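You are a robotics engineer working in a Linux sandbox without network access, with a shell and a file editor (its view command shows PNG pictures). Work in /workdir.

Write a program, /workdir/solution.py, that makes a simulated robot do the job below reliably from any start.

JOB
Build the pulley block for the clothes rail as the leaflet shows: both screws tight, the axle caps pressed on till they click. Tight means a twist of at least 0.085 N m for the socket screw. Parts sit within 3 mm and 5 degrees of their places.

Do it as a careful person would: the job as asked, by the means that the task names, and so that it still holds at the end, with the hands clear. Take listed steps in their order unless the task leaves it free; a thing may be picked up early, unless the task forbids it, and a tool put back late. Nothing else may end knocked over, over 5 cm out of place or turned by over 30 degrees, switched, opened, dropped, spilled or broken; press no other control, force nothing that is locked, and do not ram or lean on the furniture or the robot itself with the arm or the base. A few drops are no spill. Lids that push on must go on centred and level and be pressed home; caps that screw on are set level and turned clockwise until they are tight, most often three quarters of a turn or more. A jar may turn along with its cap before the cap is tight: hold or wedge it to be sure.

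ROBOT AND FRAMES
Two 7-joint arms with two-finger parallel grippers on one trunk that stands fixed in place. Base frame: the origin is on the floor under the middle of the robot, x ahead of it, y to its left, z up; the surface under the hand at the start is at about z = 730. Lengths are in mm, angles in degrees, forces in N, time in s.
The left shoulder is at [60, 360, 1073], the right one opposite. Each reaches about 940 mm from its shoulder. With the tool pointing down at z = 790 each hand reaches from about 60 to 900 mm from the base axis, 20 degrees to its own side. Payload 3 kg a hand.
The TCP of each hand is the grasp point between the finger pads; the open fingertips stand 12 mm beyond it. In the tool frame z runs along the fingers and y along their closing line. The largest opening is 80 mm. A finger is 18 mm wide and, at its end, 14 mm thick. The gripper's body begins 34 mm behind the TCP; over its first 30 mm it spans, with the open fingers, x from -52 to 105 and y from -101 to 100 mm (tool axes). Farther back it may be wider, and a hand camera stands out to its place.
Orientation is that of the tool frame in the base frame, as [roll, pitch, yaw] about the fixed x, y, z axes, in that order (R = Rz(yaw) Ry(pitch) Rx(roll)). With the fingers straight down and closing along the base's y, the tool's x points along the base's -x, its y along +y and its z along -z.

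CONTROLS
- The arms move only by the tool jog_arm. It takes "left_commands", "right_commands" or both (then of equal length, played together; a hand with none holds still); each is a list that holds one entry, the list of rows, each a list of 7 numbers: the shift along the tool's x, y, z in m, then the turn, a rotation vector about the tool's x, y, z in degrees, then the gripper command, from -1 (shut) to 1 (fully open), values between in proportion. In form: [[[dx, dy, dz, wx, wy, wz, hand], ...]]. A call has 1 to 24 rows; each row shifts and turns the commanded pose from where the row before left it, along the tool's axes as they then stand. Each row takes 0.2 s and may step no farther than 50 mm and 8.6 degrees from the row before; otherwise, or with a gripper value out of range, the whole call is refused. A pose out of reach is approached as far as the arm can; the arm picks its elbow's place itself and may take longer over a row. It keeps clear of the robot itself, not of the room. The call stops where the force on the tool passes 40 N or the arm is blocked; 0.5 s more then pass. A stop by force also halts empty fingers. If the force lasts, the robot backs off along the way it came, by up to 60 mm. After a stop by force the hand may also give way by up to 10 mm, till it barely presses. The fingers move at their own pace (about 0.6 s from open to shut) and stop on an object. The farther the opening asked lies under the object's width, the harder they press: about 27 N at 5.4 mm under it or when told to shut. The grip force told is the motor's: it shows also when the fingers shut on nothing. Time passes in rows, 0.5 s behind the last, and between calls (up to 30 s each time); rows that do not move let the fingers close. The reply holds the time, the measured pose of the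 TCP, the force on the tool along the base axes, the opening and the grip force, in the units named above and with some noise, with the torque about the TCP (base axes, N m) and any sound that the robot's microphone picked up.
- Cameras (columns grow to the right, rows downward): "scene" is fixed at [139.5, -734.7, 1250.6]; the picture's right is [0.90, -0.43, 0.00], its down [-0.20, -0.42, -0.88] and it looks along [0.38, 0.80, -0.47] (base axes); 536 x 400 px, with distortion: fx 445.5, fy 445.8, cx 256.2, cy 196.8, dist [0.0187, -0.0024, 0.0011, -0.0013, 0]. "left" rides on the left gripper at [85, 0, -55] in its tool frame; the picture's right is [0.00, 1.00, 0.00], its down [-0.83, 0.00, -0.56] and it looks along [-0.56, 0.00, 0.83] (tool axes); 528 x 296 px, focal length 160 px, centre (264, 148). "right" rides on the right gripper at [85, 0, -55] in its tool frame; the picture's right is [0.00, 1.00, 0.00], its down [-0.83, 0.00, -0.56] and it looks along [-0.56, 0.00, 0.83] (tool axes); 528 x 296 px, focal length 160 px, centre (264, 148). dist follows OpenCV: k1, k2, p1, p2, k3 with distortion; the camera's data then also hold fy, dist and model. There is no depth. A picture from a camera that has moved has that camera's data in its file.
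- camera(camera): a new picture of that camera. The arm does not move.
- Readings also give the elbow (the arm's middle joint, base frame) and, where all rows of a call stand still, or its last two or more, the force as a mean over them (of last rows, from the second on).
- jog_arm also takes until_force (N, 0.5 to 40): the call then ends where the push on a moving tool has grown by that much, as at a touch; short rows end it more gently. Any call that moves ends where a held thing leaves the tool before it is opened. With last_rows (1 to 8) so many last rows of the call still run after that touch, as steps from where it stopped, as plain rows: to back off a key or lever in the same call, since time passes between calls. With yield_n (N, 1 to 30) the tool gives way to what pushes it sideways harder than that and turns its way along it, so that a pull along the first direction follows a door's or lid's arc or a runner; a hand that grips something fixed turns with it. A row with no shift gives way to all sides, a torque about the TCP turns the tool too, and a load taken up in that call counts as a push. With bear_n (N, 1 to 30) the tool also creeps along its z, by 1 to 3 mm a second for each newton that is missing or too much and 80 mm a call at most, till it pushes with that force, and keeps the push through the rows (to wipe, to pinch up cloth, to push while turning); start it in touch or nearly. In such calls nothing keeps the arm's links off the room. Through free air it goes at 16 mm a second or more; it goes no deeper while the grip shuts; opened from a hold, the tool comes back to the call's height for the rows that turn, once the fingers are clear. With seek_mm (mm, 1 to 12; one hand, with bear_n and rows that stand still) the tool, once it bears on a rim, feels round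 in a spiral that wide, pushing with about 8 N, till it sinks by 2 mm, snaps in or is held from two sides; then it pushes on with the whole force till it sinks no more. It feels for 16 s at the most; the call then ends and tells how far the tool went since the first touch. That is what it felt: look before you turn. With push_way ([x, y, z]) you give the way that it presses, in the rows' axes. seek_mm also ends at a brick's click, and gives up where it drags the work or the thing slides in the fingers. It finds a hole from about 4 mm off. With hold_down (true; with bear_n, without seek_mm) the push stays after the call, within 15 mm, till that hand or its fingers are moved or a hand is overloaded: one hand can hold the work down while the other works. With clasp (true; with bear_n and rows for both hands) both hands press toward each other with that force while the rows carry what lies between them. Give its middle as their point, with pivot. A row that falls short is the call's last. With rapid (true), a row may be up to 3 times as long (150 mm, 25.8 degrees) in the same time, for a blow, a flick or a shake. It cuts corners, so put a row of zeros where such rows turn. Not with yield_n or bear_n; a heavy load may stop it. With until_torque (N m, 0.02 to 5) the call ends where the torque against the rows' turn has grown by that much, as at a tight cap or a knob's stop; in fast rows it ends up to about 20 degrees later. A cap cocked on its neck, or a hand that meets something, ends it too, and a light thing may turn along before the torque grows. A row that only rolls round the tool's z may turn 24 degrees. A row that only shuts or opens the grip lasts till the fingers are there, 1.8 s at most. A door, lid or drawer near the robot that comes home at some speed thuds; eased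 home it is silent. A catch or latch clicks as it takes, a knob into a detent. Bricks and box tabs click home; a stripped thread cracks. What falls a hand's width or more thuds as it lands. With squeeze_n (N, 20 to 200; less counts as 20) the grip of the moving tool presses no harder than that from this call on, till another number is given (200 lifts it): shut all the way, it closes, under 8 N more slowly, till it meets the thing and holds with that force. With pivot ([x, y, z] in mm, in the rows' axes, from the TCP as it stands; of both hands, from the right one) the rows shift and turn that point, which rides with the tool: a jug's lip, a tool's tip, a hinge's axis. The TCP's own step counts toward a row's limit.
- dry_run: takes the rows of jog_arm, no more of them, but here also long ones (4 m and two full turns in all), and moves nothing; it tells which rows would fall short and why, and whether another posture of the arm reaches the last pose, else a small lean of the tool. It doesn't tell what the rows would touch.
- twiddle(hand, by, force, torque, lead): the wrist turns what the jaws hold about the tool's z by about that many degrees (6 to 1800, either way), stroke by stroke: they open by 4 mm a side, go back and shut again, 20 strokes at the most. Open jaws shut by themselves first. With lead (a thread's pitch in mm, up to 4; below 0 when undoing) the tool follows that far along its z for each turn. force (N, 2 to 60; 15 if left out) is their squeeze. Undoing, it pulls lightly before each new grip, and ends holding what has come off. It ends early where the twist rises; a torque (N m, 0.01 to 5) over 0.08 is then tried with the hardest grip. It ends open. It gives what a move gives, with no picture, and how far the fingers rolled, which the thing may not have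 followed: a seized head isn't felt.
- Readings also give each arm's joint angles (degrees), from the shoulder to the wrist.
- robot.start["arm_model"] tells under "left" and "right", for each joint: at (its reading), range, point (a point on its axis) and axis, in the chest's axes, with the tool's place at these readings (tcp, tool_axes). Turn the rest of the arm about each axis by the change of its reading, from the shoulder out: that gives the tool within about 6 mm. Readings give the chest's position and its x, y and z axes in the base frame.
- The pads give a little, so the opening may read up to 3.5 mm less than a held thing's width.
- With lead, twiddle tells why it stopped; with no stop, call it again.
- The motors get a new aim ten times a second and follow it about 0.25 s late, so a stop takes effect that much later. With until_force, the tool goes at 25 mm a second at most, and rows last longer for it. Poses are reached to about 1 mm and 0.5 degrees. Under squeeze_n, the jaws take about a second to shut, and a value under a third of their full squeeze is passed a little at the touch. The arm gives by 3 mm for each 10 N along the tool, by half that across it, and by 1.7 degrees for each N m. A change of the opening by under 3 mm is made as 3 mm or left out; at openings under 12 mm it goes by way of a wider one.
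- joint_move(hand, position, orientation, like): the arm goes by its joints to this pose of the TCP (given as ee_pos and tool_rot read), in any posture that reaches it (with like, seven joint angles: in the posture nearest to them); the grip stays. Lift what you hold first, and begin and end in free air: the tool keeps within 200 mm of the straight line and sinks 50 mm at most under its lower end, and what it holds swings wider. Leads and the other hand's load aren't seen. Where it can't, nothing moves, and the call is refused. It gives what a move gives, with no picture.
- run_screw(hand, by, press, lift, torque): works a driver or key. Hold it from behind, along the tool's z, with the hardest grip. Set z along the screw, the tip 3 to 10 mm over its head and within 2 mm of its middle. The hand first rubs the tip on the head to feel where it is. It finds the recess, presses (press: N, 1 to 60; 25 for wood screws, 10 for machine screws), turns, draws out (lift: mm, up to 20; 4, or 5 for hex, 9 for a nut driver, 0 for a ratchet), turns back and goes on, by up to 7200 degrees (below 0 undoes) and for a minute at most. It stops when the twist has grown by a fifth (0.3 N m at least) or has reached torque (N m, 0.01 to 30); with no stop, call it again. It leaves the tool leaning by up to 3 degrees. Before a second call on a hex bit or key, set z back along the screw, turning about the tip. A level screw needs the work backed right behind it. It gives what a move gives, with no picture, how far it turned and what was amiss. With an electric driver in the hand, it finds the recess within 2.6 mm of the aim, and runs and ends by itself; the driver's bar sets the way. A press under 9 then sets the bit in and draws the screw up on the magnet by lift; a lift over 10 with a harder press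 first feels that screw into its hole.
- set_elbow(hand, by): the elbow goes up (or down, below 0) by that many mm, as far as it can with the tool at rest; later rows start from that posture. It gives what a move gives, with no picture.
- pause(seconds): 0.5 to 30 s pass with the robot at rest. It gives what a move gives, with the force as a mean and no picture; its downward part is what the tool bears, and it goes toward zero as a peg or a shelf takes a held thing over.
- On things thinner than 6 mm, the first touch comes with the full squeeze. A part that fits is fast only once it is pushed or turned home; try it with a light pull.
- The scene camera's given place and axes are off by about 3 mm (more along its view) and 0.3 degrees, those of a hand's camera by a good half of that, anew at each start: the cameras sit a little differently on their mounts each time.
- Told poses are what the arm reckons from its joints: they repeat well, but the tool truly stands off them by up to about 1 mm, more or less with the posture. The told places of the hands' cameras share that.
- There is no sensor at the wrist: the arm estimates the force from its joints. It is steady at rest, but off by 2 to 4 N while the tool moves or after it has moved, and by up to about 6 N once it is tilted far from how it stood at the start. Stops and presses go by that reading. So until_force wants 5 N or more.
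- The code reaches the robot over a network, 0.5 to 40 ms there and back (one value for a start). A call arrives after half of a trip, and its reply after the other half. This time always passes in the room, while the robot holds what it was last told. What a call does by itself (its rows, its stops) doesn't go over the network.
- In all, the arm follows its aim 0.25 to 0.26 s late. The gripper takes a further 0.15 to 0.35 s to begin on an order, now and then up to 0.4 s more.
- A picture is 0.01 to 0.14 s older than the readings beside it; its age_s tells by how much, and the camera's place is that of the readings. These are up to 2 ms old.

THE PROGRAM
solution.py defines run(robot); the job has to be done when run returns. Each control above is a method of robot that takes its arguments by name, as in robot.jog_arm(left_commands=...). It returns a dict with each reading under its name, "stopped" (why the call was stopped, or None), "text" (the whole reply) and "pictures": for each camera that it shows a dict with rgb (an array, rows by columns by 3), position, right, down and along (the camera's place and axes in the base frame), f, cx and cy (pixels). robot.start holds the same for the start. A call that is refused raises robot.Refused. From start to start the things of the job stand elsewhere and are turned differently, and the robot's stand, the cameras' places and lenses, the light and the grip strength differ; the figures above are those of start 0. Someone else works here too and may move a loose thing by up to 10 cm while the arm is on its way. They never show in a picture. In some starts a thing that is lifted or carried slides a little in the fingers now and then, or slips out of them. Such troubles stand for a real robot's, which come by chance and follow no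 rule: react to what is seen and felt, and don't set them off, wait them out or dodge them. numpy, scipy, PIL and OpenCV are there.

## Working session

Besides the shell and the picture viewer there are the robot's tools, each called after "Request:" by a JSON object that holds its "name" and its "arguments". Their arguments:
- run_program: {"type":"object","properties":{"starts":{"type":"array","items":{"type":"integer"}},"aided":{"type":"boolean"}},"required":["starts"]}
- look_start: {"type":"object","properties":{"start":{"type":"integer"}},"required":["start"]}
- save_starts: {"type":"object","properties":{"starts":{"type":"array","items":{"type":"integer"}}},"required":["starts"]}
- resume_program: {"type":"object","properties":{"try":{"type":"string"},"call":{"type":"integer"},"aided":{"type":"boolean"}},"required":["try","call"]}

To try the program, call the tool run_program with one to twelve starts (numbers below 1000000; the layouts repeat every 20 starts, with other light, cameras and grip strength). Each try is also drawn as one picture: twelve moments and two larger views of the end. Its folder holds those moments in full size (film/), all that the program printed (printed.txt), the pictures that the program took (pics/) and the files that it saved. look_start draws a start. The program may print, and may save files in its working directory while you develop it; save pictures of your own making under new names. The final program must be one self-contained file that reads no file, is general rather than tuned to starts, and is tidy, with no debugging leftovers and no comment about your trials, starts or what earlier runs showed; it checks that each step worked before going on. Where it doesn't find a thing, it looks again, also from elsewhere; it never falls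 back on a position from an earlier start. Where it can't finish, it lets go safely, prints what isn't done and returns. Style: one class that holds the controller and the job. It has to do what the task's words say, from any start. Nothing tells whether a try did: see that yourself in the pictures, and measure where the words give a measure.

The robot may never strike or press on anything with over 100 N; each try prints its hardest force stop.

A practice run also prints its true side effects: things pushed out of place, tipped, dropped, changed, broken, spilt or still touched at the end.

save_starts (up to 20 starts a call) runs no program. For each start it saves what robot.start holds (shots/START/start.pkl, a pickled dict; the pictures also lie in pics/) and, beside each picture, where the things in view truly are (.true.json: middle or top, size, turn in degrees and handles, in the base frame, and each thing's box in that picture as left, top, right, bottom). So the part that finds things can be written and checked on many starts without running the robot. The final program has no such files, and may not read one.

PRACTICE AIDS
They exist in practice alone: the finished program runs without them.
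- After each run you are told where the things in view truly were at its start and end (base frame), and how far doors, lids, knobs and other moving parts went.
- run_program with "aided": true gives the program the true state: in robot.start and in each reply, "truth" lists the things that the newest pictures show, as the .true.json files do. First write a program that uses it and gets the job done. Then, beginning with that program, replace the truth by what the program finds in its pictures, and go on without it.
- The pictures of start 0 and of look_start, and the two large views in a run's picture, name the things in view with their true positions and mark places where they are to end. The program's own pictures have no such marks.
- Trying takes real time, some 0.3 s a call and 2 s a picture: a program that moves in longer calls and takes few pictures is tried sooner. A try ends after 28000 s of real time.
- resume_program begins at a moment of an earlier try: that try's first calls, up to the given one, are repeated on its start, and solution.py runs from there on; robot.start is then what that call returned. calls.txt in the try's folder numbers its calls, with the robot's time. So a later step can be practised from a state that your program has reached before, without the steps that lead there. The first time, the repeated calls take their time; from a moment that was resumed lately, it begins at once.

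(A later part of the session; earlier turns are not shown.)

```bash
cd /workdir; cd dev; wc -l p1.py p_shapes.py p_hand.py p_bench.py p2.py devlog.py
```

```text
  444 p1.py
   71 p_shapes.py
   71 p_hand.py
   36 p_bench.py
  701 p2.py
  114 devlog.py
 1437 total
```

```bash
cd /workdir/dev; sed -n 1,380p p2.py
```

```text
class PulleyBuilder:
    """Finds the parts with the hand cameras and puts the pulley block together, one hand at a time.

    A thing is a record of its body, its place (None while it is held or missing), the point where it was last
    known to be, its home in a rack and its goal in the block. A RuntimeError is a snag: the step is tried again.
    """

    ATTEMPTS = 10
    REACH = 780
    SURVEY = [(-130, 170, 950), (70, 200, 950), (-40, 340, 960)]
    WIDER_SURVEY = [(-130, 40, 900), (-130, 400, 920), (40, 60, 920), (130, 420, 940)]

    def __init__(self, robot):
        self.robot = robot
        self.reading = robot.start
        self.hand = 'left'
        self.aim = {hand: self.tool(hand) for hand in SIDES}
        self.opening = {hand: 80 for hand in SIDES}
        self.mount = {hand: np.eye(4) for hand in SIDES}
        self.board_colour = {}
        self.frames = {}
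        self.first_views = {}
        self.ground = np.full((1100, 1400), TABLE, np.float32)
        self.things = []
        self.guesses = []
        self.held = None
        self.snapped = False
        self.chance = np.random.default_rng(0)

    # The job

    def build(self):
        steps = [('find the bench and the parts', self.prepare)]
        steps += [(f'fit the {body.name}', self.fit, body, seat) for body, seat in STACK]
        steps += [('fit the upper cheek', self.cover)]
        for seat in SCREW_SEATS:
            steps += [('insert a screw', self.fit, SCREW, seat), ('run a screw in', self.run_in, seat)]
        steps += [('tighten a screw', self.tighten, seat) for seat in SCREW_SEATS]
        steps += [('put the screwdriver back', self.return_driver)]
        for seat in CAP_SEATS:
            steps += [('set an axle cap on', self.fit, CAP, seat), ('press an axle cap home', self.press, seat)]
        while steps and self.persist(*steps[0]):
            steps.pop(0)
        self.persist('put down what the hand holds', self.let_go)
        self.persist('take the hands away', self.park)
        print('Not done: ' + '; '.join(step[0] for step in steps) if steps else 'The pulley block is built.')

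    def persist(self, title, step, *arguments):
        """Try a step until it works; tells whether it did."""
        for self.attempt in range(self.ATTEMPTS):
            try:
                step(*arguments)
                return True
            except (RuntimeError, self.robot.Refused) as snag:
                print(f'Trying to {title}: {snag}')
        return False

    def prepare(self):
        self.use('right')
        self.find_bench()
        self.calibrate()
        self.use('left')
        self.calibrate()
        self.ground[:] = TABLE
        self.furnish(self.frames['left'])
        self.spot_loose_parts(self.first_views['right'] + self.first_views['left'])

    def fit(self, body, seat):
        """Bring a part of this kind to its seat in the block."""
        self.let_go()
        spare = [thing for thing in self.things if thing.body is body and thing.goal in (None, seat)]
        thing = min(spare, key=lambda thing: (thing.goal is None, np.linalg.norm(thing.near - self.tool()[:3, 3])))
        thing.goal = seat
        if body.colour == 'steel' and not thing.overview:
            thing.overview = self.overlook(thing)
        if self.fetch(thing, seat):
            self.insert(self.held.target)
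            self.check_seated(thing, seat)

    def cover(self):
        """Put the upper cheek on; after a snag, first make sure of the two parts that it rests on."""
        self.let_go()
        cheek = self.thing(UPPER_CHEEK)
        if self.attempt and cheek.place is not None and np.linalg.norm((cheek.near - self.frame()[:3, 3])[:2]) > 80:
            for body, seat in STACK[-2:]:
                self.fit(body, seat)
        self.fit(UPPER_CHEEK, COVER_SEAT)

    def fetch(self, thing, seat):
        """Take a thing so that it can go into a seat, first righting it where needed. False if it sits there already."""
        for _ in range(5):
            views = self.find(thing)
            if thing.seat == seat == thing.goal:
                return False
            if lean_of(thing.place) < 5 and self.take(thing, self.ways_into(thing, seat, 0 if thing.body.stands else 2.5), views):
                return True
            if thing.level and not thing.body.stands and self.take(thing, self.ways_into(thing, thing.home, 8), views):
                self.insert(self.held.target)
            elif self.take(thing, self.ways_aside(thing), views):
                self.set_down(self.held.target)
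            else:
                self.drag(thing)
        raise RuntimeError(f'the {thing.body.name} does not come to stand upright')

    def check_seated(self, thing, seat):
        place = self.frame() @ pose(seat)
        self.travel(raised(self.tool(), 25))
        fit = confirm([self.picture()], thing.body, place, self.terrain(thing))
        if fit.share < thing.body.clear or np.linalg.norm(fit.place[:3, 3] - place[:3, 3]) > thing.body.play:
            self.find(thing)
            if thing.seat != seat:
                raise RuntimeError(f'the {thing.body.name} is not in its seat')
        thing.place, thing.seat = place, seat

    def run_in(self, seat):
        """Turn a screw in with the fingertips, in strokes of two thirds of a turn, and feel that its head is down."""
        head = carry(self.frame(), [*seat[:2], TIGHT_HEAD])
        start = tool_pose(head + [0, 0, 8], easy_yaw(self.hand, head) + 120)
        self.travel(start, 20)
        self.descend(start)
        turn = np.array([0, 0, 24 / 360, 0, 0, 24])
        stroke = [[0] * 7] + [[*turn, 0]] * 10 + [[0] * 6 + [20]] + [[*-turn, 20]] * 10
        for _ in range(10):
            if self.jog(stroke):
                raise RuntimeError('the hand was stopped in a stroke')
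        self.move(raised(start, 11))
        self.set_fingers(0)
        self.move(start, stride=2, until_force=6)
        if self.tool()[2, 3] > head[2] + FINGERTIP + 1.5:
            raise RuntimeError('the head is not down yet')

    def tighten(self, seat):
        """Set the driver into a screw and turn till the twist is well over what is asked."""
        driver = self.thing(DRIVER)
        if not self.held:
            self.fetch(driver, driver.home)
        head = carry(self.frame(), [*seat[:2], TIGHT_HEAD])
        heading = (tool_pose(head, easy_yaw(self.hand, head) + 70) @ self.held.hold)[:2, 0]
        target = pose(head - DRIVER_TIP, np.degrees(np.arctan2(*heading[::-1])))
        on_cheek = nudged(target, [*self.frame()[:2, 0] * 14, -6, 0, 0, 0])
        self.travel(on_cheek @ np.linalg.inv(self.held.hold))
        self.note_slide(self.lower(on_cheek, 6, stride=1.2))
        target = self.sight(target, 20, slack=0.6 if self.attempt else 1.4)
        hold = self.held.hold
        start, stroke = nudged(target, hop(self.attempt)) @ np.linalg.inv(hold), hold @ pose(yaw=-12) @ np.linalg.inv(hold)
        self.move(raised(start, 8))
        self.move(raised(start @ stroke, 8), rest=3)
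        idle, width, twists = self.read('moment')[2], self.read('width'), [0]
        self.settle(start @ stroke)
        self.move(raised(start @ stroke, -5), stride=1, until_force=6)
        for count in range(16):
            self.move(self.tool() @ stroke, rest=3, bear_n=8)
            twists.append(self.read('moment')[2] - idle)
            depth = head[2] - carry(self.tool() @ hold, DRIVER_TIP)[2]
            if depth > 1.5 and (np.mean(twists[-2:]) > 0.28 or self.read('width') > width + 0.7):
                self.move(self.tool() @ hold @ pose(yaw=6) @ np.linalg.inv(hold), rest=1)
                return
            if depth > 5.5 or (count > 6 and depth < 1.5):
                raise RuntimeError('the driver missed the socket')
        raise RuntimeError('the screw is not tight yet')

    def return_driver(self):
        driver = self.thing(DRIVER)
        driver.goal = driver.home
        if self.held or self.fetch(driver, driver.home):
            self.insert(self.held.origin)
            self.check_seated(driver, driver.home)

    def press(self, seat):
        """Press a cap home with the shut fingers, slowly, till it clicks."""
        top = carry(self.frame(), seat) + [0, 0, 6.5]
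        touch = tool_pose(top + [0, 0, FINGERTIP], tool_angles(self.hand, self.tool())[0])
        self.travel(touch, 0)
        self.settle(touch)
        self.move(raised(touch, 2), stride=3, until_force=6)
        self.move(raised(touch, -12), stride=0.7, until_force=32 if self.attempt else 26)
        if not self.snapped and (self.attempt == 0 or self.tool()[2, 3] > touch[2, 3] - 0.5):
            raise RuntimeError('the cap did not click')
        self.snapped = False

    def let_go(self):
        """Put what the hand holds on a free spot, or back where it stood."""
        if self.held:
            if self.held.thing.home is not None and lean_of(self.held.origin) < 5 and self.attempt < 3:
                self.insert(self.held.origin)
            else:
                self.set_down(self.ways_down(self.held)[0].target)

    # Handling

    def take(self, thing, ways, views):
        """Grip a thing in the first of some ways that the arm can go; tells whether there was one."""
        way = next((way for way in ways[:12] if self.can_go([way.tool, way.target @ np.linalg.inv(way.hold)])), None)
        if way is None:
            return False
        body, terrain = thing.body, self.terrain(thing)
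        self.travel(way.tool, way.opening)
        view = self.picture()
        last = confirm([view], body, thing.place, terrain)
        if last.share < min(0.3, 0.6 * thing.share) or np.linalg.norm(last.place[:3, 3] - thing.place[:3, 3]) > body.play + 1:
            raise RuntimeError(f'the {body.name} is no longer where it was')
        if thing.seat and not body.stands:
            shift = carry(self.frame(), thing.seat) - thing.place[:3, 3]
        else:
            shift = (confirm(views + [view], body, thing.place, terrain, span=1).place - thing.place)[:3, 3] * [1, 1, 0]
        tool = nudged(way.tool, [*shift, 0, 0, 0])
        self.descend(tool)
        self.set_fingers(0)
        width = self.read('width')
        if width < 3 or (lean_of(thing.place) < 5 and way.width == body.width and not -4 < width - body.width < 1.5):
            self.set_fingers(way.opening)
            raise RuntimeError(f'the fingers closed to {width:.0f} mm on the {body.name}')
        miss = np.linalg.inv(self.tool()) @ tool
        hold = pose(miss[:3, 3] * [1, 0, 1], pitch=np.degrees(miss[0, 2])) @ way.hold
        self.held = Record(thing=thing, hold=hold, width=width, opening=way.opening, target=way.target, origin=tool @ way.hold)
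        thing.place = thing.seat = None
        return True

    def sight(self, target, height=0, slack=np.inf):
        """Look at the held thing above a target: corrects its hold, and gives the target as the cheek under it lies."""
        held, host = self.held, self.thing(UPPER_CHEEK if self.thing(UPPER_CHEEK).seat == COVER_SEAT else LOWER_CHEEK)
        self.travel(raised(target, height) @ np.linalg.inv(held.hold))
        view, place = self.picture(), self.frame() @ pose(host.seat)
        in_profile = abs(held.hold[2, 2]) > 0.7
        if in_profile and held.thing.body.tip:
            held.hold = fit_tip(view, held.thing.body, self.tool(), held.hold, slack)
        elif in_profile:
            held.hold = fit_held(view, held.thing.body, self.tool(), held.hold)
        if held.thing.body is UPPER_CHEEK or np.linalg.norm((target - place)[:2, 3]) > 80:
            return target
        hide_body(view.clear, view, held.thing.body, self.tool() @ held.hold, 1)
        fit = settle_on_edges([view], host.body, place, [1, 1, 0, 0, 0, 1.5], self.terrain(host))
        return fit.place @ np.linalg.inv(place) @ target if fit.share > 0.3 else target

    def insert(self, target):
        """Put the held thing into a seat and let go of it."""
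        body = self.held.thing.body
        if not (self.push_in(self.sight(target)) if body.stands else self.feed(target)):
            raise RuntimeError(f'the {body.name} does not go into its seat')
        self.release()

    def push_in(self, target):
        """Push the held thing down, feeling for the way in where it lands on a rim; tells whether it went in."""
        if self.lower(target, 6) < 1.8 or self.lower(target, 9) < 1.8:
            return True
        self.jog([[0] * 7] * 3, bear_n=10, seek_mm=3, push_way=(-self.tool()[2, :3]).tolist())
        return self.lower(nudged(target, offset(target, self.tool() @ self.held.hold) * [1, 1, 0, 0, 0, 0]), 9) < 1.8

    def feed(self, target):
        """Peck a rod gently into its hole, as a steady push would tilt it in the fingers; tells whether it went in."""
        depth = -clearance(self.terrain(), self.held.thing.body.rims, target)
        entered = max(depth - 6, depth / 3)
        for count, slack in (4, np.inf), (9, 1.4), (20, 1.4):
            mouth = self.sight(target, depth + 20, slack)
            self.move(raised(mouth, depth + 9) @ np.linalg.inv(self.held.hold))
            place, gap = self.peck(mouth, count, entered)
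            if gap < entered:
                return gap < depth / 3 or self.peck(place, 12, depth / 3)[1] < depth / 3
            self.note_slide(gap - depth)
        return False

    def peck(self, target, count, enough):
        """Try the held rod at and round a pose till it sinks to some height above it; gives the last pose and the least height."""
        axes, gaps = pose(yaw=tool_angles(self.hand, self.tool())[0]), []
        for index in range(count):
            self.move(raised(self.tool(), 2.5 * (index > 0)))
            place = nudged(target, [*carry(axes, hop(index)[:3] * [1.3, 0.8, 0]), 0, 0, 0])
            gaps.append(self.lower(place, 5 + self.attempt % 3, stride=1))
            if gaps[-1] < enough:
                break
        return place, min(gaps)

    def note_slide(self, gap):
        """Correct the hold of a rod that stands on something while it should still be a gap above it."""
        if gap > 1.5:
            self.held.hold = np.linalg.inv(self.tool()) @ raised(self.tool() @ self.held.hold, -gap - 0.5)

    def lower(self, target, force, stride=3):
        """Let the held thing down toward a pose till it meets something; gives the height that is left."""
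        tool = target @ np.linalg.inv(self.held.hold)
        self.settle(tool)
        self.move(raised(tool, -2), stride=stride, until_force=force)
        return self.tool()[2, 3] - tool[2, 3]

    def drag(self, thing):
        """Draw a thing that the fingers cannot get round toward open ground, with the fingertips pressed on it."""
        start, step = self.way_to_drag(thing)
        self.travel(start, 0)
        self.settle(start)
        self.move(raised(start, -3), stride=1.5, until_force=6)
        if abs(self.tool()[2, 3] - start[2, 3]) > 2.5:
            raise RuntimeError(f'the fingertips missed the {thing.body.name}')
        start = raised(self.tool(), -1.5)
        self.jog(self.rows_through([start, nudged(start, step)], 3), until_force=15)
        thing.near = thing.near + 0.8 * (self.tool() - start)[:3, 3]

    def set_down(self, target):
        tool = target @ np.linalg.inv(self.held.hold)
        self.travel(tool)
        self.move(tool, stride=3, until_force=6)
        self.release()

    def release(self):
        held, self.held = self.held, None
        held.thing.place = self.tool() @ held.hold
        held.thing.near = carry(held.thing.place, held.thing.body.middle)
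        self.set_fingers(min(80, held.width + 10))

    def descend(self, tool):
        self.settle(tool)
        for force in 7, 11:
            self.move(tool, stride=4, until_force=force)
            if self.tool()[2, 3] < tool[2, 3] + 1.5:
                return
        raise RuntimeError('the hand met something on its way down')

    # Planning

    def strain(self, tool):
        """How awkward a pose is for the arm; infinite where it is out of range."""
        yaw, pitch, roll = tool_angles(self.hand, tool)
        turn = abs(yaw - easy_yaw(self.hand, tool[:3, 3]))
        reach = reach_to(self.hand, tool[:3, 3])
        outward = tool[:2, 2] @ (tool[:2, 3] - SHOULDERS[self.hand]) / reach
        if turn > 145 or abs(roll) > 20 or not -40 < pitch < 72 or outward > 0.35 or reach > self.REACH:
            return np.inf
        return 0.03 * turn + 0.2 * max(0, turn - 110) + 0.5 * abs(pitch) + abs(roll) + self.attempt * 3 * self.chance.random()

    def surroundings(self, thing, place):
        """What stands round a thing at a place, widened by the room that the hand needs and that it likes."""
        terrain = self.terrain(thing)
        cover = np.zeros_like(terrain)
        stamp(cover, thing.body, place)
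        terrain[cover > 0] = TABLE
        return widened(terrain, 3), widened(terrain, 9)

    def grips(self, thing):
        """The ways to grip a thing where it lies, the best first."""
        body, found = thing.body, []
        near, roomy = self.surroundings(thing, thing.place)
        upright = lean_of(thing.place) < 45
        ends = [thing.place] + [thing.place @ pose(pitch=180)] * (body.two_ended and not upright)
        top = body.solids[:, 6].max()
        heights = [body.grip] if upright else [0] if body.stands else [0, 19]
        spare = 2.5 + 0.8 * (top - body.grip) * upright
        spins = body.spins if upright or not body.round else range(0, 360, 15)
        for place, height, spin, tilt in itertools.product(ends, heights, spins, range(-180, 180, 5)):
            tool = place @ tool_pose((0, 0, height), spin, tilt)
            if tool[2, 2] > -0.5 or self.strain(tool) == np.inf:
                continue
            slant = np.clip(tool_angles(self.hand, tool)[1] / 20, -1, 1)
            across = carry(np.linalg.inv(tool) @ place, body.rims)[:, 1]
            tool = tool @ pose((4.5 * slant, (across.min() + across.max()) / 2, -5 - 2.5 * abs(slant)))
            width = body.width if body.round else round(np.ptp(across))
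            opening = min(80, np.ptp(across) + 14)
            points = hand_points(width, opening)
            rise = max(0, 1 - clearance(near, points, tool))
            tool = raised(tool, rise)
            hold = np.linalg.inv(tool) @ place
            if rise <= spare and distance(body, carry(np.linalg.inv(hold), GRIPPER)).min() > 1:
                cost = self.strain(tool) + 3 * rise + 20 * (clearance(roomy, points, tool) < 0)
                found.append(Record(cost=cost, thing=thing, tool=tool, hold=hold, width=width, opening=opening))
        return sorted(found, key=lambda grip: grip.cost)

    def ways_into(self, thing, seat, slack):
        """The ways to bring a thing straight into a seat, or to within a slack above it, the best first."""
        near, roomy = self.surroundings(thing, self.frame() @ pose(seat))
        ways = []
        for grip in self.grips(thing)[:40 if lean_of(thing.place) < 5 else None]:
            points = hand_points(grip.width, grip.width + 10)
            for turn in thing.body.turns:
                target = self.frame() @ pose(seat, turn)
                tool = target @ np.linalg.inv(grip.hold)
                cost = self.strain(tool)
                rise = np.inf if cost == np.inf else max(0, 0.5 - clearance(near, points, tool))
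                if rise <= slack:
                    swing = abs(tool_angles(self.hand, tool)[0] - tool_angles(self.hand, grip.tool)[0])
                    cost += grip.cost + 0.03 * swing + rise + 20 * (clearance(roomy, points, raised(tool, rise)) < 0)
                    ways.append(Record(**{**vars(grip), 'cost': cost, 'target': raised(target, rise)}))
        return sorted(ways, key=lambda way: way.cost)
```

```bash
cd /workdir/dev; sed -n 381,800p p2.py
```

```text
    def ways_aside(self, thing):
        """The ways to move a thing to a free spot and to turn it toward how it should stand, the best first."""
        grips = self.grips(thing)
        wanted = 0 if thing.body.stands else 88
        grips.sort(key=lambda grip: 0.2 * grip.cost + min(abs(lean_of(tool_pose((0, 0, 0), 0, pitch) @ grip.hold) - wanted)
                                                          for pitch in range(-30, 51, 5)))
        return sorted((way for grip in grips[:6] for way in self.ways_down(grip)[:3]), key=lambda way: way.cost)

    def ways_down(self, grip):
        """The ways to set a thing down on a free spot of the board in a given grip, the best first."""
        body, terrain, ways = grip.thing.body, self.terrain(grip.thing), []
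        room = room_on(terrain == BOARD)
        spots = carry(self.frame(), grid(280, 20))
        spots = spots[[max(reach_to(hand, spot) for hand in SIDES) < self.REACH and spot[0] > 330 for spot in spots]]
        costs = np.linalg.norm(spots - grip.thing.near, axis=1) - 20 * np.minimum(heights_at(room, spots), body.radius + 45)
        spot, near = spots[np.argmin(costs)], widened(terrain, 6)
        points = hand_points(grip.width, grip.width + 10)
        for turn, pitch in itertools.product(range(-135, 136, 15), range(-35, 56, 5)):
            tool = tool_pose(spot, easy_yaw(self.hand, spot) + turn, pitch)
            tool[:2, 3] += spot[:2] - carry(tool @ grip.hold, body.middle)[:2]
            tool = raised(tool, -clearance(terrain, body.rims, tool @ grip.hold))
            drop = max(0, 0.5 - clearance(near, points, tool))
            target = raised(tool, drop) @ grip.hold
            cost = abs(lean_of(target) - (0 if body.stands else 88)) + 1.5 * drop + 0.05 * abs(abs(turn) - 90) + 0.1 * self.strain(tool)
            ways.append(Record(**{**vars(grip), 'cost': cost + 0.2 * getattr(grip, 'cost', 0), 'target': target}))
        return sorted(ways, key=lambda way: way.cost)

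    def way_to_drag(self, thing):
        """A pose of the shut fingers on a thing's top and the step that brings the thing into the most room."""
        body, terrain = thing.body, self.terrain(thing)
        rims, near, points = carry(thing.place, body.rims), widened(terrain, 2), hand_points(0, 0)
        top = rims[rims[:, 2] > rims[:, 2].max() - 1].mean(0)
        room = room_on(np.maximum(terrain, BOARD) == BOARD)
        steps = [np.r_[carry(pose(yaw=yaw), (length, 0, 0)), 0, 0, 0] for yaw in range(0, 360, 15) for length in (25, 45)]
        steps.sort(key=lambda step: -np.minimum(heights_at(room, rims + step[:3]), 40).mean())
        sunk, parts = min(0, clearance(terrain, body.rims, thing.place)), np.linspace(0, 1, 6)
        yaws = easy_yaw(self.hand, top) + np.arange(-135, 136, 15)
        for step in steps:
            if all(clearance(terrain, body.rims, nudged(thing.place, step * part)) > sunk - 1.5 for part in parts[2:]):
                for x, y, yaw in itertools.product((0, 7, -7), (0, 11, -11), sorted(yaws, key=lambda yaw: abs(yaw - yaws[9]))):
                    start = tool_pose(top, yaw) @ pose((x, y, -FINGERTIP))
                    if all(clearance(near, points, nudged(start, step * part)) > 1.5 for part in parts):
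                        return start, step
        raise RuntimeError(f'the hand finds no room at the {body.name}')

    # Seeing

    def frame(self):
        return self.frames[self.hand]

    def thing(self, body):
        return next(thing for thing in self.things if thing.body is body)

    def terrain(self, without=None):
        terrain = self.ground.copy()
        for thing in self.things:
            if thing is not without and thing.place is not None:
                stamp(terrain, thing.body, thing.place)
        return terrain

    def picture(self):
        shot = self.robot.camera(camera=self.hand)['pictures'][self.hand]
        return hand_view(shot, self.tool(), self.read('width'), self.mount[self.hand], self.board_colour.get(self.hand))

    def find_bench(self):
        for point in (500, -40, 1030), (600, -200, 1060), (600, 60, 1060), (380, -100, 1000):
            self.travel(tool_pose(point))
            frame = match_bench(self.picture())
            if frame is not None:
                self.frames = {hand: frame for hand in SIDES}
                self.furnish(frame)
                return
        raise RuntimeError('the two cheeks are not to be seen')

    def furnish(self, frame):
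        """Enter the fixtures and all the things that the job begins with."""
        stamp(self.ground, FIXTURES, frame)
        self.things = [Record(body=body, home=home, goal=None, seat=home, place=frame @ pose(home), near=carry(frame, home), overview=None)
                       for body, home in CHEEKS + RACKED]
        self.things += [Record(body=body, home=None, goal=None, seat=None, place=None, near=carry(frame, (-100, 0, BOARD)), overview=None)
                        for body in LOOSE]

    def survey(self, stations):
        views = []
        for x, y, z in stations:
            self.travel(tool_pose(carry(self.frame(), (x, y * SIDES[self.hand], z))))
            views.append(self.picture())
        return views

    def overlook(self, thing):
        """Pictures from four sides of the ground between a rod's home and its goal, by which to tell later where it fell."""
        self.use('left' if thing.home[1] > 0 else 'right')
        middle, views = carry(self.frame(), np.add(thing.home, thing.goal) / 2), []
        for turn in np.array([120, 40, -40, -120]) * SIDES[self.hand]:
            self.travel(tool_pose([*middle[:2], 875], easy_yaw(self.hand, middle) + turn) @ pose((30, 0, 0)), 24)
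            views.append(self.picture())
            hide_body(views[-1].clear, views[-1], thing.body, self.frame() @ pose(thing.home), 2)
        return views

    def search(self, wider):
        """Pictures of the table by both hands: the first ones anew, with stress on what has changed, or from wider round."""
        views = []
        for hand in sorted(SIDES, key=lambda hand: hand != self.hand):
            self.use(hand)
            if wider:
                views += self.survey(self.WIDER_SURVEY)
                continue
            for earlier in self.first_views[hand]:
                self.travel(earlier.tool)
                views.append(self.picture())
                favour_news(views[-1], earlier)
        return views

    def calibrate(self):
        """Learn how the camera sits on the hand and where this arm finds the bench; keeps the pictures of the table."""
        side, frame = SIDES[self.hand], self.frame()
        views = self.survey(self.SURVEY[::-1])
        for yaw, x in (70 * side, 49), (0, 85), (-90 * side, 49):
            self.travel(tool_pose(carry(frame, (x, 0, 830)), yaw))
            views.append(self.picture())
        self.mount[self.hand], frame = fit_mount(views, frame)
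        board = carry(frame, grid(280, 10) * [0.5, 1, 1] + [0, 0, BOARD])
        self.board_colour[self.hand] = colour_of(views[:3], board)
        for view in views:
            view.camera = view.told @ self.mount[self.hand]
            view.colours = colour_maps(view, self.board_colour[self.hand])
        if edge_support(views[3:], UPPER_CHEEK, frame @ pose(CHEEKS[1][1]))[0] < 0.2:
            raise RuntimeError('the pictures of the cheeks do not agree')
        self.frames[self.hand], self.first_views[self.hand] = frame, views[:3]

    def candidates(self, views, thing, count, least):
        """Fits of a thing to what the pictures show on the table beside the other things, the best first."""
        body, terrain, fits = thing.body, self.terrain(thing), []
        known = [other for other in self.things if other is not thing and other.place is not None]
        xs, ys = np.meshgrid(np.arange(-228, 260, 3.0), np.arange(-540, 541, 3.0), indexing='ij')
        area = carry(self.frame(), np.stack([xs, ys, 0 * xs], -1))
        area[..., 2] = cv2.erode(heights_at(terrain, area), np.ones((13, 13))) + 8
        for peak in colour_peaks(views, body, area, known, count):
            fit = recognise(best_views(views, peak)[:2], body, peak, terrain, 8)
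            if fit.share > least and all(np.linalg.norm(fit.middle - other.near) > 12 for other in known):
                fits.append(fit)
        fits.sort(key=lambda fit: -fit.merit)
        return [fit for index, fit in enumerate(fits) if all(np.linalg.norm(fit.middle - other.middle) > 12 for other in fits[:index])]

    def spot_loose_parts(self, views):
        for body in {body.name: body for body in LOOSE}.values():
            alike = [thing for thing in self.things if thing.body is body]
            for thing, fit in zip(alike, self.candidates(views, alike[0], len(alike) + 3, 0.35)):
                thing.place, thing.near = fit.place, fit.middle

    def find(self, thing):
        """Look closely at a thing where it was last; failing that, search the table for it. Gives the close pictures."""
        thing.seat = None
        fits = [self.inspect(thing, thing.near)]
        if thing.overview and not (fits[0].certain and fits[0].seat):
            fits.append(self.inspect(thing, *trace_rod(self.overlook(thing), thing.overview, thing.near, self.terrain(thing), self.chance)))
        for scope, tries, least in ('near', 1, 0.3), ('table', 4, 0.15), ('wider', 4, 0.15):
            if not fits[-1].certain:
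                views = fits[0].views if scope == 'near' else self.search(scope == 'wider')
                for lead in self.candidates(views, thing, 6, least)[:tries]:
                    if not fits[-1].certain:
                        fits.append(self.inspect(thing, lead.middle))
        fit = fits[-1]
        if not fit.certain:
            fit = max(fits, key=lambda fit: fit.share - 0.1 * sum(np.linalg.norm(fit.middle - guess) < 15 for guess in self.guesses))
            fit = self.inspect(thing, fit.middle)
            self.guesses.append(fit.middle)
        if fit.share < 0.25:
            raise RuntimeError(f'the {thing.body.name} is not to be found')
        thing.place, thing.near, thing.seat, thing.level, thing.share = fit.place, fit.middle, fit.seat, fit.level, fit.share
        return fit.views

    def inspect(self, thing, point, axis=None):
        """Look at a point from two sides; gives the best fit of a thing there, with the pictures."""
        body, goal = thing.body, carry(self.frame(), thing.goal or thing.home)
        self.use(min(SIDES, key=lambda hand: reach_to(hand, point) - 40 * (hand == self.hand)
                     + 1000 * (reach_to(hand, goal) > self.REACH - 10) + 2000 * (reach_to(hand, point) > self.REACH - 10)))
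        views, terrain, fits = self.look_round(thing, point), self.terrain(thing), []
        for seat, play in (thing.goal, body.play), (thing.home, max(body.play, 3.5)):
            if seat and np.linalg.norm((carry(self.frame(), seat) - point)[:2]) < 30:
                fits.append(confirm(views, body, self.frame() @ pose(seat), terrain))
                if np.linalg.norm(fits[-1].place[:3, 3] - carry(self.frame(), seat)) < play:
                    fits[-1].seat = seat
                    fits[-1].merit += 1
        if not any(fit.seat and fit.share > body.clear + 0.08 for fit in fits):
            fits.append(recognise(views, body, point, terrain, 10 if axis is None else 4, axis))
        fit = max(fits, key=lambda fit: fit.merit)
        fit.views, fit.certain = views, fit.share > (body.clear if fit.seat else 0.42) and fit.merit > 1.4 or axis is not None and fit.share > 0.29
        return fit

    def look_round(self, thing, point):
        terrain, stations, views = self.terrain(thing), [], []
        roomy, points = self.airway(), hand_points(0, self.opening[self.hand])
        for yaw in easy_yaw(self.hand, point) + np.arange(-135, 136, 15):
            tool = tool_pose(point + [0, 0, 30 + min(thing.body.radius, 60)], yaw) @ pose((-35, 0, 0))
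            tool = raised(tool, max(0, -clearance(roomy, points, tool)))
            ray = np.linspace(point, carry(tool, CAMERA_IN_HAND), 60)[8:]
            hidden = (heights_at(terrain, ray) > ray[:, 2] + 5).any()
            stations.append((yaw, tool, tool[2, 3] + 200 * hidden + self.strain(tool)))
        now = tool_angles(self.hand, self.tool())[0]
        pairs = [pair for pair in itertools.permutations(stations, 2) if 70 < abs(pair[0][0] - pair[1][0]) < 95]
        for _, tool, _ in min(pairs, key=lambda pair: pair[0][2] + pair[1][2] + 0.05 * abs(pair[0][0] - now)):
            self.travel(tool)
            views.append(self.picture())
        return views

    # Moving

    def read(self, name, hand=None):
        return self.reading[f'{hand or self.hand}_{name}']

    def tool(self, hand=None):
        return pose(self.read('ee_pos', hand), *self.read('tool_rot', hand)[::-1])

    def use(self, hand):
        if hand != self.hand:
            self.park()
            self.hand = hand

    def park(self):
        self.travel(tool_pose((330, 450 * SIDES[self.hand], 1000)))

    def airway(self):
        """The heights over which the hand and its load travel."""
        return np.maximum(widened(self.terrain(), 12), BOARD + 22) + 10

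    def course(self, start, end, spacing):
        """Poses on the straight way between two poses, spacing mm or a quarter as many degrees apart."""
        ends = np.array([[*tool[:3, 3], *tool_angles(self.hand, tool)] for tool in (start, end)])
        change = ends[1] - ends[0]
        count = int(max(np.linalg.norm(change[:3]), 4.1 * np.linalg.norm(change[3:])) / spacing) + 1
        return [tool_pose(values[:3], *values[3:]) for values in np.linspace(*ends, count + 1)]

    def travel(self, target, opening=None):
        """Go to a pose, or to the lowest clear point above it, passing just over what stands in the way."""
        opening = self.opening[self.hand] if opening is None else opening
        airway, points = self.airway(), hand_points(0, max(opening, self.read('width')))
        if self.held:
            points = np.vstack([points, carry(self.held.hold, self.held.thing.body.rims)])
        path = [raised(tool, max(0, -clearance(airway, points, tool))) for tool in self.course(self.tool(), target, 12 if self.held else 16)]
        target = path[-1]
        heights = maximum_filter1d([tool[2, 3] for tool in path], 5)
        heights = np.minimum(np.maximum.accumulate(heights), np.maximum.accumulate(heights[::-1])[::-1])
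        path = [raised(tool, height - tool[2, 3]) for tool, height in zip(path, heights)]
        for _ in range(2):
            if self.tool()[2, 3] < heights[0] - 4:
                self.move(path[0])
        self.opening[self.hand] = opening
        stopped = self.jog(self.rows_through(path[2:-1:2] + [path[-1], target], 45) + [[0] * 6 + [opening]])
        if stopped or np.linalg.norm(self.tool()[:3, 3] - target[:3, 3]) > 15:
            self.unwind()
            raise RuntimeError(f'the {self.hand} hand did not get through')

    def unwind(self):
        """Rise, and bring the arm back into the posture that it began with."""
        self.move(raised(self.tool(), 80))
        self.reading = self.robot.joint_move(hand=self.hand, position=[420, 220 * SIDES[self.hand], 1050], orientation=[180, 0, 180],
                                             like=self.robot.start['arm_model'][self.hand]['at'])
        self.aim[self.hand] = self.tool()

    def settle(self, tool):
        """Bring the hand exactly above a pose."""
        for _ in range(2):
            above = raised(tool, self.aim[self.hand][2, 3] - tool[2, 3])
            if np.linalg.norm(offset(self.aim[self.hand], above)) > 0.5:
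                self.move(above)

    def move(self, target, stride=30, rest=0, **options):
        return self.jog(self.rows_through([target], stride) + [[0] * 6 + [self.opening[self.hand]]] * rest, **options)

    def set_fingers(self, opening):
        self.opening[self.hand] = opening
        self.jog([[0] * 6 + [opening]] * 2)

    def rows_through(self, path, stride, swing=8):
        """Rows of a shift (mm), a turn (degrees) and an opening (mm) that lead from here through some poses."""
        rows = []
        for start, end in zip([self.aim[self.hand]] + path, path):
            step = np.linalg.inv(start) @ end
            turn = Rotation.from_matrix(step[:3, :3]).as_rotvec(degrees=True)
            count = int(max(np.linalg.norm(step[:3, 3]) / stride, np.linalg.norm(turn) / swing)) + 1
            for index in range(count):
                shift = Rotation.from_rotvec(-turn * index / count, degrees=True).apply(step[:3, 3])
                rows.append([*shift / count, *turn / count, self.opening[self.hand]])
        return rows

    def commands(self, rows):
        scaled = np.array(rows) / [1000, 1000, 1000, 1, 1, 1, 40] - [0, 0, 0, 0, 0, 0, 1]
        return {f'{self.hand}_commands': [scaled.tolist()]}

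    def can_go(self, poses):
        path = [tool for start, end in zip([self.tool()] + poses, poses) for tool in self.course(start, end, 300)[1:]]
        return 'every row is in reach' in self.robot.dry_run(**self.commands(self.rows_through(path, 1000, 180)))['text']

    def follow_aim(self, rows, exact):
        """Keep track of the commanded pose. The arm scatters about it, so a reading only draws it part of the way."""
        aim = self.aim[self.hand]
        for row in rows:
            aim = aim @ nudged(np.eye(4), row[:6])
        miss = offset(aim, self.tool())
        self.aim[self.hand] = nudged(aim, miss * (0.3 if exact and np.linalg.norm(miss) < 1.8 else 1))

    def jog(self, rows, **options):
        """Play rows; tells whether something stopped them."""
        for first in range(0, len(rows), 24):
            self.reading = self.robot.jog_arm(**self.commands(rows[first:first + 24]), **options)
            self.follow_aim(rows[first:first + 24], exact=not self.reading['stopped'] and 'bear_n' not in options)
            self.snapped |= 'heard' in self.reading['text'] and 'snap' in self.reading['text']
            if self.held and self.read('width') < 3:
                held, self.held = self.held, None
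                held.thing.near = carry(self.tool() @ held.hold, held.thing.body.middle)
                held.thing.near[2] = heights_at(self.terrain(), held.thing.near) + 8
                raise RuntimeError(f'the {held.thing.body.name} slipped from the fingers')
            if self.reading['stopped']:
                return True
        return False


def run(robot):
    PulleyBuilder(robot).build()
```

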